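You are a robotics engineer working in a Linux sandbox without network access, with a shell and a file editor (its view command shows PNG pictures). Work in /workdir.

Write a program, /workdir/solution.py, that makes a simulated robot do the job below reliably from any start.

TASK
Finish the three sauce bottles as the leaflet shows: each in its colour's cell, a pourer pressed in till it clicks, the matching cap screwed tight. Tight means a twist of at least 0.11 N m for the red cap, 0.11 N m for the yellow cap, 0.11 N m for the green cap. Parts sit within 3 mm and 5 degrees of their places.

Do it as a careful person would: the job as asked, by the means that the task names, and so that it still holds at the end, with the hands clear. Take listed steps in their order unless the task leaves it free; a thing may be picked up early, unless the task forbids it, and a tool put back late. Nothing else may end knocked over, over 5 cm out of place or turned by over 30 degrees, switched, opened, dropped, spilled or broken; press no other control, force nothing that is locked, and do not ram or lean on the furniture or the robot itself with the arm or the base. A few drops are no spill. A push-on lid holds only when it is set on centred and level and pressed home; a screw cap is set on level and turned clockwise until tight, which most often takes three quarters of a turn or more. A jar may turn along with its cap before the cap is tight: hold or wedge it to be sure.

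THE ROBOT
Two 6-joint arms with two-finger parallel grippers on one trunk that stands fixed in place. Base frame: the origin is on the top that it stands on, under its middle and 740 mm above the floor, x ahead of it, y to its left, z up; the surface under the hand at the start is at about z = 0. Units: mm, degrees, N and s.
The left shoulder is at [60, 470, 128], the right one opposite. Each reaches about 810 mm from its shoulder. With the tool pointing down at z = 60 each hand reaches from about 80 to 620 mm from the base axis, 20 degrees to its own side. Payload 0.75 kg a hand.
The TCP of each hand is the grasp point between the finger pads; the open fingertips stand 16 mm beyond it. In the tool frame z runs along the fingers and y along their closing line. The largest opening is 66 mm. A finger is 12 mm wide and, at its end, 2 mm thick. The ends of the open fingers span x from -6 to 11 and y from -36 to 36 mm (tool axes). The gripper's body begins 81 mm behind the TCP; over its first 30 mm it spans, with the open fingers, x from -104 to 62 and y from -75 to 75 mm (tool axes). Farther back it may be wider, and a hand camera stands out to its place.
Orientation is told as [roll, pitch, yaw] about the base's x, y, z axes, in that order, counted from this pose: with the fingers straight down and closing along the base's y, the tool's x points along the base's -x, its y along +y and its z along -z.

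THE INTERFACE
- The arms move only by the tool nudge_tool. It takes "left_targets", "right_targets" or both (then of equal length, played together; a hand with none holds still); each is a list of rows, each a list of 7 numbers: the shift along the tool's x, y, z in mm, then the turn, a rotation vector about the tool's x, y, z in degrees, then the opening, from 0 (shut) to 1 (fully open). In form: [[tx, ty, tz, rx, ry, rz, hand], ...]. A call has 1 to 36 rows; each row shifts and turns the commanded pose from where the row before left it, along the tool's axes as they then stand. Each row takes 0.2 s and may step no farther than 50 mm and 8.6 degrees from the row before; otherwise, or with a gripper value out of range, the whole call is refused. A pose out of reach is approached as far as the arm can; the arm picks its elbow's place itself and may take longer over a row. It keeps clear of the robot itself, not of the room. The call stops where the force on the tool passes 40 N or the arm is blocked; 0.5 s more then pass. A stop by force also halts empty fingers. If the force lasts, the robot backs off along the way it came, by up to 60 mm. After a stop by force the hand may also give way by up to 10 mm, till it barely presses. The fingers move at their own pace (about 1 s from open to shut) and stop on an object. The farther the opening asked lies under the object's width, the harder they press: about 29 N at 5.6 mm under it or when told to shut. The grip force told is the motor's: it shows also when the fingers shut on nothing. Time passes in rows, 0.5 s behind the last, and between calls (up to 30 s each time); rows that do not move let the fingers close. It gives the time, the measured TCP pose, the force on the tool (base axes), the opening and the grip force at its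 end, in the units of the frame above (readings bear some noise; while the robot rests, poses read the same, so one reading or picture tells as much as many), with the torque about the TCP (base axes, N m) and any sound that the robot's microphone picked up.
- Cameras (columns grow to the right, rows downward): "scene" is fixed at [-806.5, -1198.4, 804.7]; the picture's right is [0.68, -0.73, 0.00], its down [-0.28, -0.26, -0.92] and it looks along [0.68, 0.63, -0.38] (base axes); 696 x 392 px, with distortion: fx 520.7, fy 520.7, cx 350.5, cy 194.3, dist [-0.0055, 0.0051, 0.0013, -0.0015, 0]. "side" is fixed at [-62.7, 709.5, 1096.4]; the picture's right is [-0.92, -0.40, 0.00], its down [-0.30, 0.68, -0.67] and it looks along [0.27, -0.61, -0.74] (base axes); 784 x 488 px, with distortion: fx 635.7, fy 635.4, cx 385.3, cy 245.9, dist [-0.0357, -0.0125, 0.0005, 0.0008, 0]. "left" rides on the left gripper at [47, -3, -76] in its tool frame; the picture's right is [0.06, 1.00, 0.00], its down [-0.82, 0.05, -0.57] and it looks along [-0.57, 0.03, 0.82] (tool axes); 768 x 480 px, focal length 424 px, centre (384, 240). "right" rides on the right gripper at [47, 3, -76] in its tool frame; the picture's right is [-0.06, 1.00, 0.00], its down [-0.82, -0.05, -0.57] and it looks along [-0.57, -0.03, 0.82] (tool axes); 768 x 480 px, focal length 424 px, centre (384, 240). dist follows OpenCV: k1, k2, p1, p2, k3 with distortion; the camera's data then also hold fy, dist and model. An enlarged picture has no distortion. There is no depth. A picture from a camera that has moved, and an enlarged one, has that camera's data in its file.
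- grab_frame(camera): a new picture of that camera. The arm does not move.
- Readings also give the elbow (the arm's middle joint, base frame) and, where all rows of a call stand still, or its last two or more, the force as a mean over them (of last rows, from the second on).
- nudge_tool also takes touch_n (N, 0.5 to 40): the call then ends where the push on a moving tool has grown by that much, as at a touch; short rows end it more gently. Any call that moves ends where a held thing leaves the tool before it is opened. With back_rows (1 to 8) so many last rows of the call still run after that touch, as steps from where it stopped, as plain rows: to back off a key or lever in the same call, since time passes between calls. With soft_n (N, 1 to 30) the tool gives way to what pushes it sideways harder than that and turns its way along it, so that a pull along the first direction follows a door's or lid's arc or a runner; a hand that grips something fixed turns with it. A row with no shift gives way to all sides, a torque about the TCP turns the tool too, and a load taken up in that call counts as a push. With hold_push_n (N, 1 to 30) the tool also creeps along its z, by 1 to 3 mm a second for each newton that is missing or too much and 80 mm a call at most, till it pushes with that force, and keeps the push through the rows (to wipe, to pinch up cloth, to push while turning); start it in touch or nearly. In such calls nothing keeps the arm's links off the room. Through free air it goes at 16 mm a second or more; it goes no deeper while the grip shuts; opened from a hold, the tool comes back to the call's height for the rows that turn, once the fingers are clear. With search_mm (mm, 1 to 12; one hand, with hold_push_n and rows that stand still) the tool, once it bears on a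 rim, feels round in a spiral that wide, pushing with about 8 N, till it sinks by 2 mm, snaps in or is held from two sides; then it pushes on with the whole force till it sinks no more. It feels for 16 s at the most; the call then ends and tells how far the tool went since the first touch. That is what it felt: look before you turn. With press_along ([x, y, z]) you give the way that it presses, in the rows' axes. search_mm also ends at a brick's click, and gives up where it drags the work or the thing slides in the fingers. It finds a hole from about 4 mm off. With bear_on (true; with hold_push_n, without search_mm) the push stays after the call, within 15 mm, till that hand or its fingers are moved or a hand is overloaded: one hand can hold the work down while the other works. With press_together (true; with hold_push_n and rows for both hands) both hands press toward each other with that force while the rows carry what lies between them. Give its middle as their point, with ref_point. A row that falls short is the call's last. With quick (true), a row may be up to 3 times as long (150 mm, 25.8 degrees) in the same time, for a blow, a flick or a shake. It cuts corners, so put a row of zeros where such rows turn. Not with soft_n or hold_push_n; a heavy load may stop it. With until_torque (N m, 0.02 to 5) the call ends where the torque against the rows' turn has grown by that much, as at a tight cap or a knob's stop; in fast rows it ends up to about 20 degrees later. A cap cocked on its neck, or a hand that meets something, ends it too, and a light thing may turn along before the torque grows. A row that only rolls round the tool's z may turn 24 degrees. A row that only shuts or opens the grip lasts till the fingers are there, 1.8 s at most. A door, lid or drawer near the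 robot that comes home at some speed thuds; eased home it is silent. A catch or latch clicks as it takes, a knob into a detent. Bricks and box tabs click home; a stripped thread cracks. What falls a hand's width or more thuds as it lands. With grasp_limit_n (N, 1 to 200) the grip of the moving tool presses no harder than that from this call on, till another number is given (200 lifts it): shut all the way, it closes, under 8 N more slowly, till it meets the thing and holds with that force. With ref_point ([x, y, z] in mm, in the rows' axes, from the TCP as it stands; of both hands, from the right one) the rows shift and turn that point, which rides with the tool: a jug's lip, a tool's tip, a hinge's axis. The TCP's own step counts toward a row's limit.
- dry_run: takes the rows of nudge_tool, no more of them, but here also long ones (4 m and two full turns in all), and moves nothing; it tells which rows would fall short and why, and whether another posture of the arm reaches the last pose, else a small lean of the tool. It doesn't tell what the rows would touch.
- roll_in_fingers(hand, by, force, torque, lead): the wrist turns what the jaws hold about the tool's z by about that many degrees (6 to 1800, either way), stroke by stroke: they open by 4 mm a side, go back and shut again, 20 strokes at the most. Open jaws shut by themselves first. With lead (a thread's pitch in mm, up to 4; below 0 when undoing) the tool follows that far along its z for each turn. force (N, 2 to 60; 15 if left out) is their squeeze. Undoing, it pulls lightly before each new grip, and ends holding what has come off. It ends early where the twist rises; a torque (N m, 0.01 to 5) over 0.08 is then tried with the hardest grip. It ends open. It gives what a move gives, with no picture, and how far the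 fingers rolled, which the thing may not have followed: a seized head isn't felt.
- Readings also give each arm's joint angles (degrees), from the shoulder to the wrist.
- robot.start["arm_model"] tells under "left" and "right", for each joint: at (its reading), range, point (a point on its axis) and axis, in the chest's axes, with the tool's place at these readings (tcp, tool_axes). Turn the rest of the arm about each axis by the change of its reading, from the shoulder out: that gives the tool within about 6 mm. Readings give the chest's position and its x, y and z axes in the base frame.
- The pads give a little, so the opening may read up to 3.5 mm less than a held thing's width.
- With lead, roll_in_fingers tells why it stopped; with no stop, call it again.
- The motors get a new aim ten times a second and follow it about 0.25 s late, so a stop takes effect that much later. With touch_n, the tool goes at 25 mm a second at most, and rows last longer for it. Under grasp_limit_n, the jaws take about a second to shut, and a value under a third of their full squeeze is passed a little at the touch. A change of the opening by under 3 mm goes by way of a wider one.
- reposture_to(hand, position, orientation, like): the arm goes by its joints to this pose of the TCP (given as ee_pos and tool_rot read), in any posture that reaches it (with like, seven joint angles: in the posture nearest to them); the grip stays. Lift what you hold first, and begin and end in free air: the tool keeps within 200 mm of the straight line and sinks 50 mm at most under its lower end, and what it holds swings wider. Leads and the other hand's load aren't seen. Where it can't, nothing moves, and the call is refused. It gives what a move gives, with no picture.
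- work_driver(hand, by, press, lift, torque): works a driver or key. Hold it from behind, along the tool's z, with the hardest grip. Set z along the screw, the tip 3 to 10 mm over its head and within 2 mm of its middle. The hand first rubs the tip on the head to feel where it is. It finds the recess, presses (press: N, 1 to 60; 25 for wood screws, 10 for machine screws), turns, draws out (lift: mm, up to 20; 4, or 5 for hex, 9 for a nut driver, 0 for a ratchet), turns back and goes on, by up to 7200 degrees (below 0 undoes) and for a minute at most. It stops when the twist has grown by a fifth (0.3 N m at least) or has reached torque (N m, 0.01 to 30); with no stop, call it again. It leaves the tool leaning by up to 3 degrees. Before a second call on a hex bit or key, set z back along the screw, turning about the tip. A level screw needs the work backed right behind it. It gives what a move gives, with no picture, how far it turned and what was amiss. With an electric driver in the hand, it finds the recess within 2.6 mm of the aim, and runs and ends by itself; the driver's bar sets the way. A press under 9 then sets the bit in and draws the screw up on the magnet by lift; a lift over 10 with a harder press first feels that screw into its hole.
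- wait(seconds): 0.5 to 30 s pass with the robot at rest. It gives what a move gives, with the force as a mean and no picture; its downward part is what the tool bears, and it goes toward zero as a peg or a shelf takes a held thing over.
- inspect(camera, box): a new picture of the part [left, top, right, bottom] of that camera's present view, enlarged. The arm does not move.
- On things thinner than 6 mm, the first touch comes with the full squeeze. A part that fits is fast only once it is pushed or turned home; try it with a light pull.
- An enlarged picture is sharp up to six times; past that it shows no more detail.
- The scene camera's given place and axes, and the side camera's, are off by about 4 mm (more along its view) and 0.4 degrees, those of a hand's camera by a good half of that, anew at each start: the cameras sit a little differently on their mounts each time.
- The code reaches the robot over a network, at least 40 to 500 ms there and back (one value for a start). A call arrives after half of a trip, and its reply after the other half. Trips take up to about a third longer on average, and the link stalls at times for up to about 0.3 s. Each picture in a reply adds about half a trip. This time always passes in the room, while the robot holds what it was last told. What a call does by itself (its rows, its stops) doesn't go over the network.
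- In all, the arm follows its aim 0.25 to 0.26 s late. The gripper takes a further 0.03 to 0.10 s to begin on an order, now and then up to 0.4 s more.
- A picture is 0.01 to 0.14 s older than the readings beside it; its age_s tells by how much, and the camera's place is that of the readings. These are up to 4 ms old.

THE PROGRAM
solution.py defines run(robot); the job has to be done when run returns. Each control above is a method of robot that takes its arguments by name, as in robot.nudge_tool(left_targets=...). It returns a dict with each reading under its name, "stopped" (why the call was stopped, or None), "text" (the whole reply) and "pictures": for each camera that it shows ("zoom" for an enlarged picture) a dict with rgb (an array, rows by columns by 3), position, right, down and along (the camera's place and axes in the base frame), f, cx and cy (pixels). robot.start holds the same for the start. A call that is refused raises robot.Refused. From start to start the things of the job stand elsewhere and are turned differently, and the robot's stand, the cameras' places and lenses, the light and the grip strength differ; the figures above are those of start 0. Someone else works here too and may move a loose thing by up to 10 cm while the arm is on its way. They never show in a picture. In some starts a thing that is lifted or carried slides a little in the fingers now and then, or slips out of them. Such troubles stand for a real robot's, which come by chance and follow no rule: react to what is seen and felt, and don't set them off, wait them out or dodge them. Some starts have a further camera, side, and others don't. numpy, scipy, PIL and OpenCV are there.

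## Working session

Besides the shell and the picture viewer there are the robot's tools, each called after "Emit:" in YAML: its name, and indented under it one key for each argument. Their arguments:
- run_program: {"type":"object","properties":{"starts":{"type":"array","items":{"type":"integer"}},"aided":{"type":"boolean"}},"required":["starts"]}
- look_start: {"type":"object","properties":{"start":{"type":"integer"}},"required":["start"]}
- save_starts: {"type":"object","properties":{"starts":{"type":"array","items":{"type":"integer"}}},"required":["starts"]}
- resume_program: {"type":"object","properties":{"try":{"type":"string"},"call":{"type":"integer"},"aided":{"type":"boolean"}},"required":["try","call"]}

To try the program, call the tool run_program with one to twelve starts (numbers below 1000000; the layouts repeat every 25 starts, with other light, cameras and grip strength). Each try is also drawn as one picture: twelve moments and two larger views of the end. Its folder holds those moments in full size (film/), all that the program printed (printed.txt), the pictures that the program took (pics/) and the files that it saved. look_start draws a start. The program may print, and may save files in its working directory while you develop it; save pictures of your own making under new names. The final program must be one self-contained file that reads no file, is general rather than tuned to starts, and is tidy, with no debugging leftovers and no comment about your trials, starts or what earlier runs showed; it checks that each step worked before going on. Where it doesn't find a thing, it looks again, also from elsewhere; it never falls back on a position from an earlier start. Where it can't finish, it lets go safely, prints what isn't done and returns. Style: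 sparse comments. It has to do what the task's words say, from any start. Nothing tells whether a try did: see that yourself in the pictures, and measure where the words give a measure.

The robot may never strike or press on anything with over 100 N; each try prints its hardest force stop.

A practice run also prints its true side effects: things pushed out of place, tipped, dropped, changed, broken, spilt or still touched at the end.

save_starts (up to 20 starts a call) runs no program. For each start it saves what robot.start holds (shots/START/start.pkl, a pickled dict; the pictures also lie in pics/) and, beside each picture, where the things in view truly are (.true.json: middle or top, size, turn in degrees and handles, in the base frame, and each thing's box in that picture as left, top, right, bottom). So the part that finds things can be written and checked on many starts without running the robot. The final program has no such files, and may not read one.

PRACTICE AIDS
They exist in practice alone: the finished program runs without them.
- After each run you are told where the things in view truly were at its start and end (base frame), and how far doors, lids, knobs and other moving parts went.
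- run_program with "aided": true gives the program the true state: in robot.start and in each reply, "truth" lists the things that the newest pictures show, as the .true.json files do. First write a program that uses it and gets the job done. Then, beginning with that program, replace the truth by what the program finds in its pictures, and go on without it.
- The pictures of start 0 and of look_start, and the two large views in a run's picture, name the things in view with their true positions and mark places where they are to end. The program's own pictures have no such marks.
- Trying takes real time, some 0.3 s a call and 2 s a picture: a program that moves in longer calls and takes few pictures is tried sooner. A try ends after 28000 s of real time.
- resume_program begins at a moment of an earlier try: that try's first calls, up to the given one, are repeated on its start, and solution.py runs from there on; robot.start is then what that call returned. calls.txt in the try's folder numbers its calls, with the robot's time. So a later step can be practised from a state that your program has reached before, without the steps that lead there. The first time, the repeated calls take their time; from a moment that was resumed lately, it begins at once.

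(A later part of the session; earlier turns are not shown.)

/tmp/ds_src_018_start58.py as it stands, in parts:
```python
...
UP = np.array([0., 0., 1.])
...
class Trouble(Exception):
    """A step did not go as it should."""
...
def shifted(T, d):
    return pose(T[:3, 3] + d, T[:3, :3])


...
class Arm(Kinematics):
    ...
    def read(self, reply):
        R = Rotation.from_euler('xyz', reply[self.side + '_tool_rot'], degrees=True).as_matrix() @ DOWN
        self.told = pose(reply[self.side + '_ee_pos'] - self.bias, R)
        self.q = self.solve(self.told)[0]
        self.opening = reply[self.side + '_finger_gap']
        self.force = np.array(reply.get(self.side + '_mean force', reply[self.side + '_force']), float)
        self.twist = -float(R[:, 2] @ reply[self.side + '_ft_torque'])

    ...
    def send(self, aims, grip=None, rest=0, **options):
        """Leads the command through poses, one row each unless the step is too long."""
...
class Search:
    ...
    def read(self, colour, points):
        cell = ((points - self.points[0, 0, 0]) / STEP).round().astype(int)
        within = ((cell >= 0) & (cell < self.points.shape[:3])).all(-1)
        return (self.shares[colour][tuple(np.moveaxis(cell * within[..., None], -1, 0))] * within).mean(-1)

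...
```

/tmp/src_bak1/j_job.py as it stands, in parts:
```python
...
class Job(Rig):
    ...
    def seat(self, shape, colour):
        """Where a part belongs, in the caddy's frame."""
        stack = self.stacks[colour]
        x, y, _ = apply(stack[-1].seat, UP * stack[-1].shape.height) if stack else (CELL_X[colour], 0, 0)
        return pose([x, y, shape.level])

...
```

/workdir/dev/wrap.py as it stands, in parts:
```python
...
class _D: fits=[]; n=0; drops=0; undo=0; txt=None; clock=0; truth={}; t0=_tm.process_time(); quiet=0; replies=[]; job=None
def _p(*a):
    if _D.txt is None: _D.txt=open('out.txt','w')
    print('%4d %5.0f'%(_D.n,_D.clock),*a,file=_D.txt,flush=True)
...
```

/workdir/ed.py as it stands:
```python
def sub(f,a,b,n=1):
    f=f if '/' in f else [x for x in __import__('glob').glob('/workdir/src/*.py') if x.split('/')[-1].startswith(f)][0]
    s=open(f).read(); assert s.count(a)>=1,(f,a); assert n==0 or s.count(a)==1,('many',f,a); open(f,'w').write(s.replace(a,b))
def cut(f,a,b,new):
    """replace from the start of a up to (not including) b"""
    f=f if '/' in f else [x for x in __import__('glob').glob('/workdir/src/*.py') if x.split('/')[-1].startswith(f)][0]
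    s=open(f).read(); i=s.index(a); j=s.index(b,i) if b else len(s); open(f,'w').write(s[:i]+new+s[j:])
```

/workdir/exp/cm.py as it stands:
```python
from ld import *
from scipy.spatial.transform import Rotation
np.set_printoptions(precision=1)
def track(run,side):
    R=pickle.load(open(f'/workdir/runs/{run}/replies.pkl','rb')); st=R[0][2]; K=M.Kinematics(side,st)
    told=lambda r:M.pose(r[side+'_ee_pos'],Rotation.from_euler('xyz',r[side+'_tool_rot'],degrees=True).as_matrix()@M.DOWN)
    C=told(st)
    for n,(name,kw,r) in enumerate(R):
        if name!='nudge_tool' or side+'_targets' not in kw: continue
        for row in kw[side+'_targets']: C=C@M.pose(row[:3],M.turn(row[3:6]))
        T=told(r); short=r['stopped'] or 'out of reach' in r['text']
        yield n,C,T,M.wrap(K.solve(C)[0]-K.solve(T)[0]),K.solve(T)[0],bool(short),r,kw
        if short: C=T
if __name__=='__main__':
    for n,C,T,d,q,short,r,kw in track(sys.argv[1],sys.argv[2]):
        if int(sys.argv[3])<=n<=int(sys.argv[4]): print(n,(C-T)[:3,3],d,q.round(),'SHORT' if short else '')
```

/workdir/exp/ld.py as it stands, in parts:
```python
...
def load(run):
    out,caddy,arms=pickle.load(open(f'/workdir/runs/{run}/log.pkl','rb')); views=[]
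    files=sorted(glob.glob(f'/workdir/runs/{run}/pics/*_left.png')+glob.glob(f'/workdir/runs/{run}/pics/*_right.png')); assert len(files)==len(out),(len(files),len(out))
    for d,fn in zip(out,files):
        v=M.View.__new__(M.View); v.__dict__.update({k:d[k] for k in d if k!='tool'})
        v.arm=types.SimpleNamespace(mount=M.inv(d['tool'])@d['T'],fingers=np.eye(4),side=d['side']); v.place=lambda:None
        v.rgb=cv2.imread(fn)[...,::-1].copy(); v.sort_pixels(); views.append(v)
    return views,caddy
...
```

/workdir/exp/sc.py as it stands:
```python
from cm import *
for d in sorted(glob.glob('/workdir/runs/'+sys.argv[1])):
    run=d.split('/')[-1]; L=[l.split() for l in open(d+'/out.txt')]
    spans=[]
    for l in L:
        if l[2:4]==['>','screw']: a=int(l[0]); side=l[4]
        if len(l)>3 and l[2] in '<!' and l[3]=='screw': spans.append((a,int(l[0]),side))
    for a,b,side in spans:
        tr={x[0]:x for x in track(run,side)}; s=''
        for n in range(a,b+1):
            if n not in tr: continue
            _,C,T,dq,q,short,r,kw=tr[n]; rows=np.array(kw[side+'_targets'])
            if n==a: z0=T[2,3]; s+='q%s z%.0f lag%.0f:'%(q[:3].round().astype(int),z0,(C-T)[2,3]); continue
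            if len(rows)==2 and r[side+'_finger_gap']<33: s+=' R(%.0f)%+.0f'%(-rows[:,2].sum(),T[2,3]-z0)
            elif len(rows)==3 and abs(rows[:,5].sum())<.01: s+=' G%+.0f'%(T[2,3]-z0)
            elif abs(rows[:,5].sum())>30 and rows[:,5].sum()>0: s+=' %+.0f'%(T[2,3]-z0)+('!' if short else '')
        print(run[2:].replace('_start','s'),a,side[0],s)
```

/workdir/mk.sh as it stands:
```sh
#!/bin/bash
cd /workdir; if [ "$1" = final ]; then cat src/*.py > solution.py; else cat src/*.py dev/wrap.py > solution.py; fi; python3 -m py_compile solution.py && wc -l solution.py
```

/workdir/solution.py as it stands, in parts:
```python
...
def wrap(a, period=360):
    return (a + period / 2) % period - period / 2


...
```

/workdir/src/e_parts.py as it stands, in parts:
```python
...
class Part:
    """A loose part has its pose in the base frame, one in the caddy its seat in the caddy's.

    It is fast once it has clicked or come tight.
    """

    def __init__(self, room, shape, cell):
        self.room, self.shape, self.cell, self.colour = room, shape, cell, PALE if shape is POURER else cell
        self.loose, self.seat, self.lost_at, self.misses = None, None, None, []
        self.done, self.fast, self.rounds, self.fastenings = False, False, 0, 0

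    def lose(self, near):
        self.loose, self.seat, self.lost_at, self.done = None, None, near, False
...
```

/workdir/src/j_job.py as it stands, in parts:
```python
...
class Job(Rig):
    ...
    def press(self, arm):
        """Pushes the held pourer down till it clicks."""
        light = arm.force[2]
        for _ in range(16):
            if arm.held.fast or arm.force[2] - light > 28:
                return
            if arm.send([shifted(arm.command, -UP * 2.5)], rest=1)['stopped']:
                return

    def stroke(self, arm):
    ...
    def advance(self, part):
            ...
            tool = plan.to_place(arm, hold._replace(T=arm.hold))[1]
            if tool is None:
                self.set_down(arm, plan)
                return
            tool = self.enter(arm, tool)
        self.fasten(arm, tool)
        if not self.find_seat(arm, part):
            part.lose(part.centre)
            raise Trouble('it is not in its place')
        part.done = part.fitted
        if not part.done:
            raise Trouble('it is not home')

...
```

```bash
cd /workdir; cat > exp/pr.py <<'E'
import sys,glob,re
for pat in sys.argv[1:]:
  for f in sorted(glob.glob(f'runs/{pat}/out.txt')):
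    L=open(f).read().split('\n'); out=[]
    for i,l in enumerate(L):
        if re.search(r'> press',l):
            j=i-1
            while not re.search(r'^\s*\d+\s+\d+\s+[lr] +\d+ \[',L[j]): j-=1
            def p(l):
                m=re.search(r'\[([^\]]*)\] g [\d.]+ F \[([^\]]*)\]',l); return float(m[1].split()[2]),float(m[2].split()[2]),('snap' in l)
            z0,f0,s0=p(L[j]); seq=[]
            k=i+1
            while k<len(L) and '> let_go' not in L[k]:
                if re.search(r'^\s*\d+\s+\d+\s+[lr] +\d+ \[',L[k]): seq.append(p(L[k]))
                k+=1
            if seq: out.append(f"n{len(seq)} dz{seq[-1][0]-z0:.1f} dF{seq[-1][1]-f0:.0f}{'' if seq[-1][2] else ' NOSNAP'}")
            else: out.append('pre' if s0 else 'pre?')
    print(f.split('/')[1],' | '.join(out))
E
python3 exp/pr.py '018*' '020*' '021*'
python3 - <<'E'
import pickle
R=pickle.load(open('/workdir/runs/021_start57/replies.pkl','rb'))
print(type(R),len(R))
for k in (323,324,325,326):
    r=R[k]
    print(k, r if not isinstance(r,(dict,tuple,list)) else (r.get('text') if isinstance(r,dict) else [x if not isinstance(x,dict) else x.get('text',list(x)) for x in r]))
E
```

```text
<class 'list'> 691
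323 ['nudge_tool', ['right_targets'], "clock: 736.7\nleft_ee_pos: [225.7, 436.0, 281.0]\nleft_tool_rot: [2.1, -1.4, 2.8]\nleft_force: [-0.3, -0.6, -0.1]\nleft_ft_torque: [-0.01, 0.01, -0.01]\nleft_finger_gap: 65.5\nleft_gripper_force: 0.0\nleft_joint angles: [14.4, -35.2, 0.0, 111.1, -2.5, 103.4, 16.6]\nleft_elbow: [-61.0, 499.7, 405.9]\nright_ee_pos: [304.6, 6.3, 159.0]\nright_tool_rot: [1.3, -3.2, 60.1]\nright_force: [-7.6, -17.2, -5.0]\nright_ft_torque: [0.3, -0.14, 0.02]\nright_finger_gap: 12.2\nright_gripper_force: 33.0\nright_joint angles: [62.4, 36.1, 0.0, 49.4, 1.1, 91.2, 2.3]\nright_elbow: [162.8, -271.5, 333.6]\nright joints allow a turn about the tool's z of: [170.0, -170.0]\nchest position: [-0.1, -0.1, 128.0]\nchest axes: [[1.0, 0.0, 0.0], [0.0, 1.0, 0.0], [0.0, 0.0, 1.0]]"]
324 ['grab_frame', ['camera'], 'taken']
325 ['nudge_tool', ['right_targets'], "clock: 739.7\nleft_ee_pos: [225.7, 436.0, 281.0]\nleft_tool_rot: [2.1, -1.4, 2.8]\nleft_force: [-0.4, 0.0, -0.5]\nleft_ft_torque: [0.05, -0.03, 0.05]\nleft_finger_gap: 65.5\nleft_gripper_force: 0.1\nleft_joint angles: [14.4, -35.2, 0.0, 111.1, -2.5, 103.4, 16.6]\nleft_elbow: [-61.0, 499.7, 405.9]\nright_ee_pos: [305.3, 8.1, 147.9]\nright_tool_rot: [1.4, -3.3, 60.0]\nright_force: [4.6, 9.6, 6.2]\nright_ft_torque: [-0.38, 0.07, 0.0]\nright_finger_gap: 12.2\nright_gripper_force: 32.9\nright_joint angles: [62.4, 36.4, 0.0, 51.2, 1.2, 89.1, 2.3]\nright_elbow: [165.6, -268.7, 332.7]\nright joints allow a turn about the tool's z of: [170.0, -170.0]\nchest position: [-0.1, -0.1, 128.0]\nchest axes: [[1.0, 0.0, 0.0], [0.0, 1.0, 0.0], [0.0, 0.0, 1.0]]"]
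326 ['nudge_tool', ['right_targets'], "clock: 740.9\nleft_ee_pos: [225.7, 436.0, 281.0]\nleft_tool_rot: [2.1, -1.4, 2.8]\nleft_force: [-0.6, 0.4, 0.4]\nleft_ft_torque: [0.01, 0.01, 0.0]\nleft_finger_gap: 65.5\nleft_gripper_force: 0.0\nleft_joint angles: [14.4, -35.2, 0.0, 111.1, -2.5, 103.4, 16.6]\nleft_elbow: [-61.0, 499.7, 405.9]\nright_ee_pos: [305.6, 7.8, 146.2]\nright_tool_rot: [1.4, -3.3, 60.0]\nright_force: [4.9, 8.9, 7.9]\nright_ft_torque: [-0.5, 0.12, -0.01]\nright_finger_gap: 12.2\nright_gripper_force: 32.9\nright_joint angles: [62.3, 36.4, 0.0, 51.5, 1.3, 88.8, 2.3]\nright_elbow: [165.6, -268.7, 332.7]\nright joints allow a turn about the tool's z of: [170.0, -170.0]\nchest position: [-0.1, -0.1, 128.0]\nchest axes: [[1.0, 0.0, 0.0001], [0.0, 1.0, 0.0], [-0.0001, 0.0, 1.0]]"]Traceback (most recent call last):
  File "/workdir/exp/pr.py", line 8, in <module>
    while not re.search(r'^\s*\d+\s+\d+\s+[lr] +\d+ \[',L[j]): j-=1
                                                        ~^^^
IndexError: list index out of range
```

```bash
cd /workdir; grep -n '> press' -B3 -A3 runs/021_start57/out.txt | head -20; cat lg.sh
python3 - <<'E'
import pickle
R=pickle.load(open('/workdir/runs/021_start57/replies.pkl','rb'))
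r=R[326]; print(type(r[2]), list(r[2]) if isinstance(r[2],dict) else '', r[1])
E
```

```text
530- 286   660 < lower 2.71 
531- 286   660 < enter T[ 304.4 -157.1  142.5] z[   1.    1. -100.] 
532- 286   660 > fasten right T[ 304.4 -157.1  142.5] z[   1.    1. -100.]
533: 286   660 > press right
534- 287   661     . r 2 [ 306.1 -146.4  145.6] g 12.2 F [0.  1.  6.9] tz 0.06 q6 7.3 >> None heard: snap
535- 287   661 > let_go right
536- 288   662     . r 2 [ 306.1 -146.7  145.7] g 12.2 F [-4.3 -4.1 -4.4] tz -0.04 q6 7.6
--
607- 325   740 < lower 2.56 
608- 325   740 < enter T[305.8  -4.  143.7] z[   1.    1. -100.] cpu 5
609- 325   740 > fasten right T[305.8  -4.  143.7] z[   1.    1. -100.]
610: 325   740 > press right
611- 326   741     . r 2 [305.6   7.8 146.2] g 12.2 F [4.9 8.9 7.9] tz -0.01 q6 2.3
612- 327   742     . r 2 [305.7   8.2 146.2] g 12.2 F [ 7.3 14.9 14.2] tz -0.02 q6 2.3
613- 328   743     . r 2 [305.7   8.3 146.3] g 12.2 F [ 7.5 12.9 14.2] tz 0.0 q6 2.3
--
745- 405   887 < lower 2.95 
746- 405   887 < enter T[305.4 -81.5 145.6] z[ 13.  22. -97.] 
747- 405   887 > fasten right T[305.4 -81.5 145.6] z[ 13.  22. -97.]
748: 405   887 > press right
#!/bin/bash
# lg.sh run from to [pattern to leave out]
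awk -v a=${2:-0} -v b=${3:-99999} '$1>=a && $1<=b' /workdir/runs/$1/out.txt | grep -Ev "${4:-zzzz}" | sed 's/  */ /g; s/\[ /[/g; s/\. / /g' | cut -c1-${W:-170}
<class 'dict'> ['stopped', 'text', 'clock', 'left_ee_pos', 'left_tool_rot', 'left_force', 'left_ft_torque', 'left_finger_gap', 'left_gripper_force', 'left_joint angles', 'left_elbow', 'right_ee_pos', 'right_tool_rot', 'right_force', 'right_ft_torque', 'right_finger_gap', 'right_gripper_force', 'right_joint angles', 'right_elbow', "right joints allow a turn about the tool's z of", 'chest position', 'chest axes', 'truth', 'pictures'] {'right_targets': [[0.052974313960447716, -0.05043000274656606, 2.4989298783445975, 0.0, 0.0, 0.0, 0.0], [0.0, 0.0, 0.0, 0.0, 0.0, 0.0, 0.0]]}
```

```bash
cd /workdir; sed -i 's/\^\\s\*\\d+\\s+\\d+\\s+\[lr\]/^\\s*\\d+\\s+\\d+\\s+\\. [lr]/g' exp/pr.py; python3 exp/pr.py '016*' '017*' '018*' '020*' '021*'
```

```text
016_start15 n1 dz-2.5 dF0 | n1 dz-1.1 dF6 | n2 dz-2.2 dF5
016_start16 n1 dz-3.9 dF6 | pre | n1 dz-1.3 dF8
016_start19 n1 dz-1.2 dF5 | n2 dz-2.3 dF12 | n1 dz-1.3 dF7
016_start23 n2 dz-3.1 dF-2 | n1 dz-1.1 dF9 | n1 dz-2.4 dF4
017_start10 pre | pre | n1 dz-4.3 dF2
017_start17 n1 dz-1.0 dF9 | n2 dz-3.3 dF5 | n2 dz-2.9 dF3
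017_start2 n1 dz-2.3 dF-4 | n1 dz-1.1 dF8 | n2 dz-2.7 dF4
017_start20 pre
017_start4 n1 dz-1.4 dF6 | n1 dz-1.5 dF6 | n1 dz-1.8 dF-1
017_start6 n1 dz-1.6 dF0 | n1 dz-1.9 dF3 | pre?
018_start50 n1 dz-3.5 dF2 | n2 dz-1.0 dF5 | n1 dz-1.5 dF4
018_start51 n1 dz-1.5 dF1 | n1 dz-0.7 dF6 | n1 dz-2.1 dF4
018_start52 n2 dz-3.6 dF1 | n1 dz-1.6 dF1 | n1 dz-1.3 dF0
018_start53 pre | n2 dz-4.7 dF5 | n1 dz-1.4 dF7
018_start55 pre | n2 dz-3.4 dF8 | n2 dz-2.6 dF10
018_start56 n1 dz-2.3 dF-2 | n2 dz-2.8 dF8 | n2 dz-5.4 dF-1
018_start57 n1 dz-1.7 dF2 | pre | n1 dz-1.9 dF-0
018_start58 pre | pre | n1 dz-3.2 dF5
018_start59 pre | n1 dz-2.4 dF0 | n1 dz-2.6 dF3
018_start61 n1 dz-0.8 dF4 | n1 dz-1.1 dF8 | n1 dz-2.5 dF5
018_start62 pre | n1 dz-2.5 dF5 | n1 dz-2.0 dF2
018_start63 pre | n2 dz-2.9 dF5 | n1 dz-3.5 dF3
020_start54 n1 dz-1.6 dF8 | n2 dz-2.9 dF1 | n2 dz-3.4 dF4
020_start59 n2 dz-3.2 dF9 | n2 dz-3.7 dF4 | n2 dz-4.7 dF6
020_start60 n2 dz-4.5 dF8 | n2 dz-3.9 dF2 | n1 dz-2.1 dF0
020_start64 n1 dz-2.1 dF2 | n2 dz-3.8 dF4 | n1 dz-2.4 dF3
020_start65 n2 dz-3.0 dF4 | pre | n1 dz-2.6 dF5
020_start66 n2 dz-1.9 dF5 | n4 dz-1.9 dF-3 | n3 dz-5.8 dF12
020_start68 n1 dz-1.6 dF2 | n1 dz-1.8 dF7 | n3 dz-6.6 dF1
020_start69 n2 dz-2.8 dF17 | n2 dz-2.4 dF8 | n1 dz-1.4 dF6
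020_start71 n4 dz-4.0 dF1 | n1 dz-2.9 dF5 | n1 dz-2.2 dF3
020_start72 n1 dz-2.7 dF3 | n1 dz-2.2 dF2 | n2 dz-2.6 dF9
020_start73 n2 dz-3.8 dF4 | pre | n1 dz-1.1 dF6
020_start75 n1 dz-1.5 dF11 | n1 dz-1.6 dF4 | n1 dz-2.7 dF1
021_start52 n1 dz-1.5 dF4 | n1 dz-2.9 dF1 | n2 dz-2.9 dF6
021_start55 n1 dz-2.8 dF6 | n2 dz-2.5 dF10 | n2 dz-3.1 dF10
021_start57 n1 dz-0.9 dF-0 | n16 dz-2.9 dF29 NOSNAP | n1 dz-2.2 dF3 | n16 dz0.1 dF23 NOSNAP | n2 dz-1.3 dF8
021_start62 n1 dz-0.6 dF5 | n1 dz-2.2 dF5 | n1 dz-2.8 dF2
021_start64 n2 dz-3.5 dF7 | n1 dz-1.4 dF4 | n3 dz-3.4 dF10
021_start67 n1 dz-0.9 dF8 | n2 dz-3.4 dF6 | n1 dz-1.4 dF5
021_start69 n2 dz-4.6 dF5 | n1 dz-1.9 dF2 | n2 dz-2.3 dF9
021_start70 pre | n1 dz-1.3 dF3 | n1 dz-1.7 dF2
021_start72 n2 dz-3.1 dF6 | n2 dz-3.0 dF8 | n1 dz-2.6 dF2
021_start73 n1 dz-1.7 dF3 | n1 dz-1.4 dF0 | n1 dz-2.5 dF6
021_start74 n2 dz-3.7 dF8 | n1 dz-1.1 dF4 | n2 dz-3.1 dF9
021_start75 pre | n1 dz-1.4 dF4 | n1 dz-1.2 dF-0
```

```bash
cd /workdir; grep -h 'top pourer' -A1 runs/01[678]*/out.txt runs/02*/out.txt | grep -B1 'find_seat True' | grep 'top pourer' | sed 's/.*\[//; s/\]//' | awk '{print $3}' | sort -n | uniq -c; grep -h 'tighten' runs/018*/out.txt runs/02*/out.txt | grep '<' | awk '{print $5}' | sort | uniq -c; python3 exp/sc.py '020_start68'
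```

```text
      6 -0.5
      7 -0.
     44 0.
     78 0.5
      4 1.
      1 1.5
     10 False
    109 True
0s68 363 r q[55 45 37] z138 lag-10: -1 -2 -3 R(24)+9 G-0 G-4 -5 -6 -7 R(20)+4 G-12 -9
0s68 483 l q[-47  22  77] z138 lag-17: -1 -2 -3 R(6)-3 G-5 -5 -4 -4 R(-3)-4 G-10 -10 -10!
0s68 570 l q[-53  35  56] z136 lag-11: -1 -2 -3 R(11)-3 G-6 -6 -5 R(-5)-3 -2 R(4)-0 G-4 -1
```

```bash
cd /workdir; cat > exp/ti.py <<'E'
import sys,glob,re
for pat in sys.argv[1:]:
  for f in sorted(glob.glob(f'runs/{pat}/out.txt')):
    L=open(f).read().split('\n')
    for i,l in enumerate(L):
        if re.search(r'> tighten',l):
            k=i+1; seq=[]
            while '< tighten' not in L[k] and 'TROUBLE' not in L[k]:
                m=re.search(r'tz (\S+) q6 (\S+)',L[k])
                if m: seq.append((float(m[1]),float(m[2])))
                k+=1
            print(f.split('/')[1],l.split()[0],'idle',l.split()[-1],' '.join(f'{a:.2f}' for a,b in seq),'dq %.1f'%(seq[-1][1]-seq[0][1]),L[k].split()[-1] if 'cpu' not in L[k] else L[k].split()[-3])
E
python3 exp/ti.py '020*' '021*' | cut -c1-150
```

```text
020_start54 309 idle 0.05 0.05 0.24 0.26 0.21 0.24 0.26 0.27 0.23 0.23 0.31 0.37 dq 14.3 True
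020_start54 370 idle 0.03 0.13 0.17 0.16 0.20 0.21 0.19 0.21 0.21 0.23 0.24 0.24 0.27 dq 16.0 True
020_start54 442 idle 0.05 0.07 0.23 0.27 0.27 0.23 0.24 0.30 0.36 dq 9.2 True
020_start59 450 idle 0.06 -0.04 0.16 0.28 0.22 0.20 0.22 0.21 0.06 0.23 0.26 0.32 0.42 dq 14.9 True
020_start59 517 idle 0.06 0.03 0.38 0.43 dq 1.5 True
020_start59 596 idle 0.05 -0.02 0.13 0.33 0.21 0.32 0.29 0.43 dq -7.8 True
020_start60 336 idle 0.04 0.07 0.37 0.35 dq 2.0 True
020_start60 420 idle 0.05 0.20 0.43 dq -1.0 True
020_start60 501 idle 0.03 0.07 0.18 0.25 0.25 0.23 0.24 0.25 0.40 dq -9.0 True
020_start64 412 idle 0.05 0.10 0.19 0.23 0.23 0.22 0.25 0.22 0.24 0.23 0.23 0.25 0.28 dq 15.3 True
020_start64 495 idle 0.07 0.06 0.40 0.45 dq 1.7 True
020_start64 577 idle 0.07 0.04 0.09 0.26 0.21 0.41 0.52 dq -6.1 True
020_start65 363 idle 0.05 0.17 0.24 0.32 0.25 0.61 dq 4.5 True
020_start65 449 idle 0.06 0.08 0.10 0.46 0.61 dq 2.6 True
020_start65 548 idle 0.04 0.11 0.31 0.41 dq 1.7 True
020_start66 383 idle 0.06 0.09 0.00 0.24 0.23 0.23 0.23 0.27 0.21 0.28 0.35 dq 12.8 True
020_start66 470 idle 0.05 0.09 0.39 0.37 dq -1.9 True
020_start66 554 idle 0.08 0.10 0.08 0.43 0.51 dq -2.8 True
020_start68 386 idle 0.00 0.15 0.12 0.15 0.12 0.14 0.17 0.22 0.24 0.23 0.25 0.20 0.24 dq 16.0 True
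020_start68 505 idle 0.05 0.03 0.23 0.24 0.22 0.35 0.57 dq -6.0 True
020_start68 592 idle 0.06 0.15 0.18 0.13 0.17 0.16 0.16 0.17 0.24 0.21 0.19 0.24 0.26 dq -16.1 True
020_start69 364 idle 0.06 0.12 0.33 0.40 dq 1.9 True
020_start69 419 idle 0.05 0.12 0.11 0.39 0.50 dq 2.6 True
020_start69 500 idle 0.05 0.21 0.54 dq 0.4 True
020_start71 436 idle 0.04 0.17 0.21 0.24 0.24 0.26 0.24 0.19 0.25 0.34 dq 11.3 True
020_start71 498 idle 0.05 0.01 0.10 0.24 0.22 0.25 0.21 0.20 0.27 0.26 0.25 0.38 dq 13.5 True
020_start71 570 idle 0.05 0.14 0.22 0.23 0.22 0.24 0.25 0.29 0.27 0.29 dq 11.2 True
020_start72 378 idle 0.04 0.04 0.26 0.29 0.24 0.22 0.23 0.29 0.19 0.27 0.19 0.11 0.08 dq 16.1 False
020_start72 391 idle 0.04 0.02 0.08 0.42 0.53 dq 2.6 True
020_start72 476 idle 0.04 0.16 0.21 0.25 0.28 0.26 0.24 0.21 0.15 0.20 0.27 0.31 dq -14.2 True
020_start72 564 idle 0.04 0.08 0.33 0.31 dq -2.1 True
020_start73 383 idle 0.05 0.21 0.25 0.37 dq -2.3 True
020_start73 441 idle 0.05 0.17 0.36 0.45 dq 2.0 True
020_start73 502 idle 0.05 0.05 0.24 0.25 0.32 0.41 dq 4.6 True
020_start75 468 idle 0.06 0.06 0.25 0.21 0.29 0.23 0.28 0.28 0.31 0.43 dq -10.5 True
020_start75 524 idle 0.02 0.04 0.09 0.10 0.10 0.03 0.07 dq 7.9 False
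020_start75 545 idle 0.05 0.04 0.07 0.03 0.04 0.06 0.05 0.05 0.06 0.09 0.09 0.06 0.08 dq 16.2 False
020_start75 559 idle 0.05 0.09 0.22 0.44 dq 1.0 True
020_start75 654 idle 0.05 0.03 0.21 0.26 0.20 0.25 0.26 0.24 0.50 dq 9.1 True
021_start52 316 idle 0.04 0.09 0.25 0.21 0.23 0.26 0.25 0.33 dq 7.9 True
021_start52 377 idle 0.06 0.05 0.26 0.26 0.32 0.37 dq 5.0 True
021_start52 460 idle 0.07 0.13 0.25 0.23 0.26 0.29 0.43 dq 6.5 True
021_start55 372 idle 0.06 0.04 0.13 0.39 0.45 dq 3.2 True
021_start55 429 idle 0.05 0.06 0.09 0.36 0.51 dq 2.8 True
021_start55 486 idle 0.05 0.03 0.01 0.35 0.43 dq 3.0 True
021_start57 520 idle 0.05 0.05 0.20 0.34 0.30 dq 3.6 True
021_start57 577 idle 0.05 0.08 0.21 0.27 0.24 0.21 0.22 0.25 0.40 dq 9.0 True
021_start57 664 idle 0.05 0.10 0.12 0.10 0.12 0.12 0.15 0.19 0.16 0.18 0.19 0.25 0.24 dq 15.9 False
021_start57 678 idle 0.05 0.17 0.50 dq 0.3 True
021_start62 455 idle 0.04 0.15 0.16 0.17 0.19 0.21 0.26 0.26 0.26 0.28 0.29 dq 13.3 True
021_start62 520 idle 0.03 0.04 0.25 0.24 0.20 0.24 0.25 0.22 0.19 0.27 0.26 0.30 dq 14.0 True
021_start62 587 idle 0.05 0.10 0.30 0.39 dq 1.5 True
021_start64 341 idle 0.05 0.06 0.22 0.21 0.24 0.26 0.27 0.33 dq 7.7 True
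021_start64 402 idle 0.05 0.13 0.51 dq 0.1 True
021_start64 483 idle 0.05 0.06 0.27 0.30 0.26 0.51 dq -4.8 True
021_start67 314 idle 0.03 0.13 0.12 0.15 0.13 0.14 0.16 0.18 0.16 0.18 0.18 0.19 0.23 dq 16.3 True
021_start67 382 idle 0.05 0.05 0.24 0.25 0.23 0.23 0.19 0.24 0.26 0.30 0.36 dq 12.4 True
021_start67 452 idle 0.05 0.07 0.23 0.28 0.25 0.32 0.35 dq 6.6 True
021_start69 360 idle 0.06 0.17 0.25 0.30 0.26 0.22 0.27 0.28 0.29 0.33 dq 11.4 True
021_start69 424 idle 0.06 0.21 0.47 dq 0.8 True
021_start69 500 idle 0.05 0.10 0.15 0.25 0.28 0.29 dq 5.1 True
021_start70 340 idle 0.07 0.07 0.15 0.21 0.20 0.22 0.26 0.32 0.21 0.25 0.28 0.24 0.34 dq 15.6 True
021_start70 411 idle 0.04 0.14 0.29 0.26 0.31 dq 3.7 True
021_start70 467 idle 0.04 0.13 0.12 0.10 0.11 0.16 0.15 0.20 0.20 0.20 0.19 0.19 0.25 dq 16.1 True
021_start72 414 idle 0.04 0.19 0.21 0.22 0.21 0.25 0.17 0.22 0.20 0.26 0.23 0.24 0.28 dq 16.1 True
021_start72 502 idle 0.05 0.05 0.07 0.16 0.26 0.26 0.32 0.32 dq -8.3 True
021_start72 590 idle 0.04 0.06 0.28 0.38 dq -1.8 True
021_start73 357 idle 0.08 0.04 0.29 0.37 dq -1.4 True
021_start73 418 idle 0.04 0.08 0.24 0.24 0.26 0.38 dq 5.0 True
021_start73 483 idle 0.04 0.01 0.17 0.18 0.21 0.17 0.24 0.26 0.20 0.25 0.27 0.33 dq 14.3 True
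021_start74 349 idle 0.04 0.08 0.23 0.35 dq 2.2 True
021_start74 410 idle 0.03 0.06 0.16 0.20 0.17 0.21 0.22 0.19 0.24 0.23 0.26 0.28 dq 14.1 True
021_start74 464 idle 0.01 0.12 0.07 0.05 0.09 0.07 0.10 0.07 0.06 0.07 0.04 dq 13.2 False
021_start74 483 idle 0.06 0.10 0.10 0.16 0.16 0.16 0.16 0.22 0.22 0.25 0.22 0.24 0.20 dq 16.5 True
021_start75 389 idle 0.05 0.04 0.18 0.23 0.15 0.23 0.19 0.18 0.23 0.27 0.24 0.25 0.24 dq 15.7 True
021_start75 478 idle 0.05 0.06 0.23 0.24 0.32 0.34 dq -4.9 True
021_start75 544 idle 0.06 0.08 0.23 0.21 0.23 0.37 dq 4.5 True
```

```bash
cd /workdir; W=130 ./lg.sh 020_start72 364 398 | cut -c1-130; grep -n -i -A12 'moving\|went' runs/021_start67/printed.txt | tail -30
```

```text
 364 743  r 2 [317.3 -69.6 138.4] g 42.0 F [-6.8 -11.6 -4.8] tz 0.01 q6 -165.4
 365 744  r 2 [316.9 -69.3 137 ] g 42.0 F [0.8 0.5 3.4] tz 0.03 q6 -165.2
 366 745  r 3 [316.7 -69.3 136.8] g 30.7 F [-2.1 -5.2 0.5] tz -0.05 q6 -165.1
 367 752 truth green cap [315.0, -68.0, 129.0] 49.0 0
 367 752  r 21 [316.7 -70.4 135.6] g 30.7 F [-1.2 -3.6 2.8] tz 0.03 q6 -65.7
 368 757  r 21 [316.1 -70.5 134.9] g 30.7 F [-4.2 -6.5 -0.3] tz 0.03 q6 34.2
 369 762  r 21 [315.6 -69.8 133.9] g 30.7 F [3.4 3.7 4 ] tz 0.02 q6 134.8
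 370 763  r 2 [315.6 -69.9 133.9] g 30.7 F [6.6 11.2 1.9] tz -0.04 q6 134.6
 371 765  r 2 [315.5 -70 134 ] g 41.7 F [-2.9 -4.6 -2.6] tz 0.04 q6 134.6
 372 773  r 36 [315 -70.9 133.5] g 41.7 F [1.9 3.4 -0.9] tz -0.03 q6 -149.3
 373 774  r 2 [315.3 -70.6 133.6] g 41.7 F [6.1 10.1 0.7] tz -0.04 q6 -165.2
 374 775  r 2 [317 -70.7 135.4] g 41.7 F [-9.3 -12.4 -3.8] tz 0.02 q6 -165.5
 375 776  r 2 [317.9 -69.7 134.7] g 41.7 F [-7.7 -13.3 -1.9] tz 0.01 q6 -165.5
 376 777  r 3 [318.1 -68.9 134.8] g 30.6 F [-7.9 -12.6 -0.3] tz -0.06 q6 -165.6
 377 784 truth green cap [316.0, -66.0, 126.0] 109.0 1
 377 784  r 21 [318.2 -69.5 133.9] g 30.7 F [1 -0.2 5.6] tz 0.09 q6 -65.9
 378 786 truth white pourer [316.0, -65.0, 128.0] 2
 378 786  r 21 [317.7 -68.9 133.7] g 30.7 F [-3.2 -4.8 -3.6] tz -0.09 q6 -43.2 >> stopped in row 6 (right hand): the torque grew b
 378 786 > tighten right 0.04
 379 788  r 3 [317.6 -68.9 133.7] g 30.7 F [2.3 3.9 2 ] tz 0.04 q6 -42.7
 380 789  r 3 [317.5 -69 133.7] g 30.7 F [-1.9 -4.2 -0.5] tz 0.26 q6 -41.5
 381 790  r 3 [317.5 -69.1 133.8] g 30.7 F [0 -1.3 2 ] tz 0.29 q6 -40.3
 382 791  r 3 [317.5 -69.2 133.7] g 30.7 F [1.8 3.1 1.2] tz 0.24 q6 -38.8
 383 793  r 3 [317.5 -69.3 133.7] g 30.7 F [4 6 3.5] tz 0.22 q6 -37.4
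 384 794  r 3 [317.4 -69.4 133.6] g 30.7 F [3.3 5.1 5 ] tz 0.23 q6 -35.8
 385 795  r 3 [317.3 -69.4 133.6] g 30.7 F [0 -1.1 1.3] tz 0.29 q6 -34.4
 386 796  r 3 [317.1 -69.1 133.7] g 30.6 F [4.3 5.2 5 ] tz 0.19 q6 -32.6
 387 798  r 3 [316.9 -69 133.7] g 30.3 F [-1.7 -2.7 -1.8] tz 0.27 q6 -31.0
 388 799  r 3 [316.7 -69.1 133.6] g 30.4 F [3.6 5.6 5.6] tz 0.19 q6 -29.8
 389 800  r 3 [316.7 -68.8 133.5] g 30.3 F [6.6 10.6 8.4] tz 0.11 q6 -27.8
 390 801  r 3 [316.4 -69.6 133.3] g 30.0 F [0.5 1.5 0.8] tz 0.08 q6 -26.6
 390 801 < tighten False 
 391 802 truth green cap [315.0, -69.0, 126.0] 81.0 0
 391 802  r 21 [316.3 -69.7 133.4] g 29.9 F [-3.3 -4.9 -4.1] tz -0.01 q6 -22.4 >> stopped in row 3 (right hand): the torque grew b
 391 802 > tighten right 0.04
 392 804  r 3 [316.3 -69.4 133.2] g 29.9 F [2.3 3.9 1.2] tz 0.02 q6 -21.6
 393 805  r 3 [316.3 -69.7 133.4] g 29.9 F [3 3.9 1.4] tz 0.08 q6 -20.2
 394 806  r 3 [316.3 -69.7 133.3] g 29.9 F [1.1 0.6 1.5] tz 0.42 q6 -20.0
 395 807  r 3 [316.4 -69.6 133.3] g 29.9 F [1.3 -0.8 0.7] tz 0.53 q6 -19.0
 395 807 < tighten True 
 395 807 < screw True 
 395 807 > let_go right
 396 808  r 2 [316.4 -69.6 133.3] g 29.9 F [1.4 0.6 2 ] tz 0.02 q6 -19.2
 397 810  r 2 [316.4 -69 133.4] g 46.0 F [3.1 5.6 4.2] tz 0.0 q6 -19.2
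 398 812  r 7 [315 -70.4 170.3] g 46.0 F [0.6 -0.2 -6 ] tz 0.01 q6 -19.2
 398 812 > find_seat right gcap[316 -69 126.] t0
```

```bash
cd /workdir; cp -r src /tmp/src_bak6; python3 - <<'E'
import sys; sys.path.insert(0,'/workdir')
from ed import sub
sub('j','''        """Pushes the held pourer down till it clicks."""
        light = arm.force[2]
        for _ in range(16):
            if arm.held.fast or arm.force[2] - light > 28:
                return
            if arm.send([shifted(arm.command, -UP * 2.5)], rest=1)['stopped']:
                return
''','''        """Pushes the held pourer down till it clicks, or else much harder than that takes."""
        part, light = arm.held, arm.force[2]
        for _ in range(16):
            if part.fast or arm.force[2] - light > 28:
                break
            if arm.send([shifted(arm.command, -UP * 2.5)], rest=1)['stopped']:
                break
        part.strained = not part.fast
''')
sub('j','''            raise Trouble('it is not in its place')
''','''            raise Trouble('it is not in its place')
        if part.strained and part.seat[2, 3] < part.shape.level + 1.2:  # a click between two calls is not heard
            part.fast = True
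''')
sub('e','''        self.done, self.fast, self.rounds, self.fastenings = False, False, 0, 0
''','''        self.done, self.fast, self.strained, self.rounds, self.fastenings = False, False, False, 0, 0
''')
sub('e','''    It is fast once it has clicked or come tight.
''','''    It is fast once it has clicked or come tight, and strained if it was pushed hard without a click.
''')
E
cat dev/wrap.py | sed -n 1,200p; grep -n 'def find_top' -A32 src/g_find.py
```

```text
# ================= development wrapper (not part of the final program)
import pickle as _pk, time as _tm, traceback as _tb, os as _os
np.set_printoptions(linewidth=250, suppress=True, precision=1)
_DROPS=0; _UNDO=0
class _D: fits=[]; n=0; drops=0; undo=0; txt=None; clock=0; truth={}; t0=_tm.process_time(); quiet=0; replies=[]; job=None
def _p(*a):
    if _D.txt is None: _D.txt=open('out.txt','w')
    print('%4d %5.0f'%(_D.n,_D.clock),*a,file=_D.txt,flush=True)
class _Robot:
    def __init__(s,r): s.r=r; s.rng=np.random.default_rng(int(abs(sum(r.start['left_ee_pos'])*100))); s.start=r.start; s.Refused=r.Refused; s.note(r.start); _D.replies.append(('start',{},s.strip(r.start)))
    def strip(s,r):
        r=dict(r); r['pictures']={k:{a:b for a,b in p.items() if a!='rgb'} for k,p in r.get('pictures',{}).items()}; return r
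    def note(s,r):
        for t in r.get('truth') or []:
            n=t['name']
            if any(w in n for w in('bottle','cap','caddy','pourer','leaflet')):
                c=np.array(t['centre']); L=_D.truth.setdefault(n,[])
                if 'pourer' in n:
                    if not any(norm(c-o)<2.5 for o in L[-12:]): L.append(c); _p('      truth',n,t['centre'],t['tilt'])
                elif not L or norm(c-L[-1])>2.5: L.append(c); _p('      truth',n,t['centre'],t['yaw'],t['tilt'])
    def __getattr__(s,name):
        f=getattr(s.r,name)
        def g(**kw):
            if _DROPS and name=='nudge_tool':
                key='left_targets' if 'left_targets' in kw else 'right_targets'; arm=_D.job.arms[key[0]=='r']
                if arm.held and arm.held.seat is None and _D.drops<_DROPS and s.rng.random()<.045:
                    _D.drops+=1; rows=kw[key]; k=int(s.rng.integers(len(rows))); _p('INJECT DROP',_fmt(arm.held),k,len(rows))
                    f(**{key:rows[:k]+[[0,0,0,0,0,0,min((arm.opening+5)/66,1)]]*2}); kw[key]=rows[k:]
            r=f(**kw); _D.n+=1; _D.clock=r.get('clock',_D.clock); s.note(r); _D.replies.append((name,kw,s.strip(r)))
            if name=='nudge_tool':
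                side='left' if 'left_targets' in kw else 'right'
                extra=[l for l in r['text'].split('\n') if not l.startswith(('left','right','clock','chest','stops so'))]
                _p('    .',side[0],len(kw[side+'_targets']),np.array(r[side+'_ee_pos']),'g',r[side+'_finger_gap'],'F',np.array(r[side+'_force']),'tz',r[side+'_ft_torque'][2],'q6',r[side+'_joint angles'][6],*(['>>',r['stopped'],' / '.join(extra)[:300]] if r['stopped'] or extra else []))
            return r
        return g
def _fmt(a):
    if isinstance(a,Arm): return a.side
    if isinstance(a,Part): return COLOURS[a.cell][0]+a.shape.name+('' if a.T is None else '%s t%d'%(a.centre.round(),angle(a.T[:3,2],UP)))
    if isinstance(a,Hold): return 'hold(slant %d w %d %s)'%(a.slant,a.width,a.T[:3,3])
    if isinstance(a,np.ndarray) and a.shape==(4,4): return 'T%s z%s'%(a[:3,3],(a[:3,2]*100).round())
    if isinstance(a,(list,tuple)): return '['+' '.join(map(_fmt,a))+']'
    if isinstance(a,View): return 'v%d'%a.n
    if isinstance(a,float): return '%.2f'%a
    if callable(a) or isinstance(a,Plan): return ''
    return str(a)
def _trace(cls,name,enter=True,quiet=False):
    if not hasattr(cls,name): return
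    f=getattr(cls,name)
    def g(self,*a,**k):
        if enter: _p('>',name,*map(_fmt,a))
        _D.quiet+=quiet; t=_tm.process_time()
        try: r=f(self,*a,**k)
        except Trouble as e: _p('! ',name,'TROUBLE',e); raise
        finally: _D.quiet-=quiet
        t=_tm.process_time()-t
        if r is not None: _p('<',name,_fmt(r),'cpu %.0f'%t if t>3 else '')
        return r
    setattr(cls,name,g)
def _draw(views,part,T,tag):
    ims=[]
    for v in views[-4:]:
        im=v.rgb[...,::-1].copy(); e=outline(v,part.shape,part.colour,T)
        if e:
            for p in e[1]: cv2.circle(im,(int(p[0]*16),int(p[1]*16)),16,(255,255,0),-1,16,4)
        cv2.putText(im,'%d'%v.n,(5,25),0,.8,(255,255,255),2); ims.append(im)
    cv2.imwrite('z%04d_%s.jpg'%(_D.n,tag),np.hstack(ims))
_fit0,_best0,_look0,_watch0,_caddy0,_hol0,_settle0=fit_part,best_fit,Arm.look,Rig.watch_hold,Rig.watch_caddy,hollowness,Arm.settle
def fit_part(views,part,T,*a,**k):
    f=_fit0(views,part,T,*a,**k)
    if f: _D.fits.append(f['share'])
    if not _D.quiet:
        held=views[-1].arm.held is part
        if f:
            d=gap(T,f['T']); d=np.kron(np.eye(2),views[-1].tool[:3,:3].T)@d if held else d
            _p('   fit','held' if held else '',part.shape.name,len(views),'share %.2f last %.2f'%(f['share'],f['last']),d)
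            if not held: _draw(views,part,f['T'],part.shape.name)
        else: _p('   fit',part,'NONE')
    return f
def best_fit(views,part,guesses,reaches):
    _D.quiet+=1; f=_best0(views,part,guesses,reaches); _D.quiet-=1
    if not _D.quiet:
        _p('   best',part.shape.name,f and ('%.2f'%f['share'],gap(guesses[0],f['T']),_fmt(f['T'])))
        if f: _draw(views,part,f['T'],'best')
    return f
_top0=find_top
def find_top(views,shape,T,*a):
    f=_top0(views,shape,T,*a); _p('   top',shape.name,'share %.2f'%f['share'],(inv(T)@f['T'])[:3,3]); ims=[]
    for v in views:
        im=v.rgb[...,::-1].copy()
        for p in v.project(apply(f['T'],ring(10.7 if shape is BOTTLE else 2.5,shape.height,20))): cv2.circle(im,(int(p[0]*16),int(p[1]*16)),14,(255,255,0),-1,16,4)
        ims.append(im)
    cv2.imwrite('z%04d_top.jpg'%_D.n,np.hstack(ims)); return f
def _look(self):
    v=_look0(self); v.n=_D.n; return v
def _watch(self,arm,view):
    h=arm.hold; _D.quiet+=1; _D.fits=[]; _watch0(self,arm,view); _D.quiet-=1; _p('   hold',_fmt(arm.hold),'share %.2f'%max(_D.fits+[0]),gap(h,arm.hold)); 
    keep=view.labels; _draw([view],arm.held,view.tool@arm.hold,'held')
def _caddy(self,view):
    c=self.calibration; before=c.places and c.caddy; T=view.T; n=len(c.places); m=len(c.sightings); _caddy0(self,view)
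    if view.over_caddy is not None or len(c.sightings)>m:
        _p('   caddy',view.arm.side,'NEW PLACE' if len(c.places)>n else '','added' if len(c.sightings)>m else 'local',gap(before@pose(UP*46),T@inv(view.over_caddy)@pose(UP*46)) if n and view.over_caddy is not None else '')
def hollowness(view,T):
    h=_hol0(view,T)
    if h is not None: _p('   hollow',view.n,'%.2f'%h,_fmt(T))
    return h
def _settle(self,T,*a,**k):
    n=_D.n; r=_settle0(self,T,*a,**k); _p('   settle',_D.n-n,gap(T,self.tool)); return r
Arm.look,Rig.watch_hold,Rig.watch_caddy,Arm.settle=_look,_watch,_caddy,_settle
_seat0=Rig.find_seat
def _seat(self,arm,part):
    r=_seat0(self,arm,part)
    if r and part.shape is CAP and _D.undo<2*_UNDO: _D.undo+=1; part.seat=shifted(part.seat,UP*3); _p('INJECT HIGH')
    return r
Rig.find_seat=_seat
for _n in 'survey calibrate find_again examine take let_go set_down line_up enter press screw tighten fasten find_seat unscrew put_down_here advance finish free_hands lift stroke'.split(): _trace(Job,_n)
for _n in 'sight_place lower next_part'.split(): _trace(Job,_n,False)
for _n in 'choose'.split(): _trace(Plan,_n,False)
_trace(Search,'find',True,True)
_run0=run
def run(robot):
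    init=Job.__init__
    def keep(self,r): _D.job=self; init(self,r)
    Job.__init__=keep
    try: _run0(_Robot(robot))
    except Exception: _p('CRASH',_tb.format_exc()); print(_tb.format_exc()[-600:])
    j=_D.job; _p('END',sum(p.done for p in j.room.parts),'cpu %.0f'%(_tm.process_time()-_D.t0)); print(_D.n,'calls')
    _pk.dump(_D.replies,open('replies.pkl','wb'))
```

```bash
cd /workdir; python3 - <<'E'
p='/workdir/dev/wrap.py'; s=open(p).read()
s=s.replace("_DROPS=0; _UNDO=0","_DROPS=0; _UNDO=0; _DEAF=2")
s=s.replace("class _D: fits=[];","class _D: deaf=0; fits=[];")
s=s.replace("r=f(**kw); _D.n+=1;","r=f(**kw)\n            if 'snap' in r['text'] and _D.deaf<_DEAF: _D.deaf+=1; r=dict(r,text=r['text'].replace('snap','sn-p')); _p('INJECT DEAF')\n            _D.n+=1;")
open(p,'w').write(s)
E
./mk.sh; python3 -c "import ast;ast.parse(open('solution.py').read())"
```

```text
2199 solution.py
```

Emit:
run_program:
  starts: [4,17,57]
  aided: true

```text
start 4: the program ran to its end; ended at 1018 s after 521 calls; force stops 0; side effects: none; picture: runs/022_start4/film.png
truly, at the start (base frame, mm): marble caddy middle [261.0, -10.0, 23.0], turned -159.0 degrees; red sauce bottle middle [347.0, 141.0, 56.0], turned -119.0 degrees; yellow sauce bottle middle [249.0, 340.0, 66.0], turned -62.0 degrees; green sauce bottle middle [158.0, 241.0, 56.0], turned -30.0 degrees; white pourer middle [441.0, 22.0, 12.0], turned 136.0 degrees; red cap middle [382.0, -323.0, 18.0], turned -7.0 degrees; white pourer middle [427.0, 116.0, 12.0], turned -168.0 degrees; yellow cap middle [239.0, -286.0, 18.0], turned -90.0 degrees; white pourer middle [283.0, -142.0, 22.0], turned 72.0 degrees; green cap middle [515.0, -191.0, 18.0], turned 139.0 degrees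; cap board middle [340.0, -190.0, 10.0], turned -90.0 degrees; pepper sauce leaflet middle [594.0, 84.0, 133.0], turned -85.0 degrees; bottle board middle [339.0, 304.0, 5.0], turned -91.0 degrees
truly, at the end (base frame, mm): marble caddy middle [261.0, -10.0, 23.0], turned -160.0 degrees; red sauce bottle middle [333.0, 17.0, 68.0], turned -162.0 degrees; yellow sauce bottle middle [262.0, -10.0, 68.0], turned 20.0 degrees; green sauce bottle middle [191.0, -36.0, 68.0], turned -70.0 degrees; white pourer middle [262.0, -10.0, 127.0], turned 99.0 degrees; red cap middle [333.0, 17.0, 126.0], turned 40.0 degrees; white pourer middle [333.0, 17.0, 127.0], turned 175.0 degrees; yellow cap middle [262.0, -10.0, 126.0], turned 56.0 degrees; white pourer middle [191.0, -36.0, 127.0], turned 45.0 degrees; green cap middle [191.0, -36.0, 126.0], turned -69.0 degrees; blue dish cloth middle [331.0, -472.0, 19.0]; bottle board middle [339.0, 304.0, 5.0], turned -91.0 degrees; red napkin middle [351.0, 610.0, 13.0]; cap board middle [340.0, -190.0, 10.0], turned -90.0 degrees
truly, parts that move: white praline box back wall turns from 90 (shut) to 0 (open) degrees: -0 at the start, -0 to -0 on the way, -0 at the end; white praline box lid flap turns from 90 (shut) to 0 (open) degrees: 0 at the start, 0 to 0 on the way, 0 at the end
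pourer of the green cell: it is not before the fingers
pourer of the green cell: it is not where it was
All three bottles are finished.
521 calls

start 17: the program ran to its end; ended at 1015 s after 514 calls; force stops 0; side effects: none; picture: runs/022_start17/film.png
truly, at the start (base frame, mm): marble caddy middle [330.0, -69.0, 23.0], turned 21.0 degrees; red sauce bottle middle [186.0, 121.0, 56.0], turned 52.0 degrees; yellow sauce bottle middle [231.0, 295.0, 56.0], turned -89.0 degrees; green sauce bottle middle [335.0, 128.0, 56.0], turned 27.0 degrees; white pourer middle [307.0, -422.0, 12.0], turned 22.0 degrees; red cap middle [247.0, -390.0, 18.0], turned 63.0 degrees; white pourer middle [208.0, -268.0, 12.0], turned -32.0 degrees; yellow cap middle [323.0, -198.0, 18.0], turned 15.0 degrees; white pourer middle [390.0, -178.0, 12.0], turned -12.0 degrees; green cap middle [314.0, -351.0, 28.0], turned 16.0 degrees; pepper sauce leaflet middle [584.0, -78.0, 133.0], turned -93.0 degrees; cap board middle [337.0, -293.0, 10.0], turned -87.0 degrees; bottle board middle [422.0, 269.0, 5.0], turned -74.0 degrees; blue dish cloth middle [331.0, -572.0, 19.0]
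truly, at the end (base frame, mm): marble caddy middle [330.0, -68.0, 23.0], turned 21.0 degrees; red sauce bottle middle [259.0, -96.0, 68.0], turned 19.0 degrees; yellow sauce bottle middle [330.0, -68.0, 68.0], turned -71.0 degrees; green sauce bottle middle [401.0, -41.0, 68.0], turned 20.0 degrees; white pourer middle [259.0, -96.0, 127.0], turned 80.0 degrees; red cap middle [259.0, -96.0, 126.0], turned -156.0 degrees; white pourer middle [330.0, -68.0, 127.0], turned 17.0 degrees; yellow cap middle [330.0, -68.0, 126.0], turned -57.0 degrees; white pourer middle [401.0, -41.0, 127.0], turned -120.0 degrees; green cap middle [401.0, -41.0, 126.0], turned -171.0 degrees; red napkin middle [351.0, 509.0, 13.0]; blue dish cloth middle [331.0, -572.0, 19.0]; cap board middle [337.0, -293.0, 10.0], turned -87.0 degrees; bottle board middle [422.0, 269.0, 5.0], turned -74.0 degrees
pourer of the green cell: it is not before the fingers
pourer of the green cell: it is not where it was
All three bottles are finished.
514 calls

start 57: the program ran to its end; ended at 1316 s after 566 calls; force stops 0; side effects: none; picture: runs/022_start57/film.png
truly, at the start (base frame, mm): marble caddy middle [310.0, -80.0, 23.0], turned -90.0 degrees; red sauce bottle middle [417.0, 51.0, 21.0], turned -4.0 degrees; yellow sauce bottle middle [269.0, 171.0, 66.0], turned 13.0 degrees; green sauce bottle middle [364.0, 310.0, 21.0], turned 144.0 degrees; white pourer middle [380.0, -310.0, 22.0], turned -39.0 degrees; red cap middle [175.0, -281.0, 18.0], turned -106.0 degrees; white pourer middle [216.0, -55.0, 12.0], turned 49.0 degrees; yellow cap middle [313.0, -450.0, 18.0], turned -166.0 degrees; white pourer middle [381.0, -59.0, 12.0], turned 167.0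 degrees; green cap middle [436.0, -223.0, 15.0], turned -2.0 degrees; cap board middle [355.0, -329.0, 10.0], turned -92.0 degrees; bottle board middle [338.0, 178.0, 5.0], turned -90.0 degrees; pepper sauce leaflet middle [592.0, -38.0, 133.0], turned -89.0 degrees; blue dish cloth middle [331.0, -622.0, 19.0]
truly, at the end (base frame, mm): marble caddy middle [310.0, -79.0, 23.0], turned -90.0 degrees; red sauce bottle middle [310.0, -3.0, 68.0], turned -2.0 degrees; yellow sauce bottle middle [310.0, -79.0, 68.0], turned -1.0 degrees; green sauce bottle middle [311.0, -156.0, 68.0], turned -90.0 degrees; red cap middle [310.0, -3.0, 126.0], turned 47.0 degrees; white pourer middle [310.0, -3.0, 127.0], turned 56.0 degrees; yellow cap middle [310.0, -79.0, 126.0], turned 32.0 degrees; green cap middle [311.0, -156.0, 126.0], turned 52.0 degrees; red napkin middle [351.0, 460.0, 13.0]; cap board middle [355.0, -329.0, 10.0], turned -92.0 degrees; blue dish cloth middle [331.0, -622.0, 19.0]; bottle board middle [338.0, 178.0, 5.0], turned -90.0 degrees
All three bottles are finished.
566 calls
```

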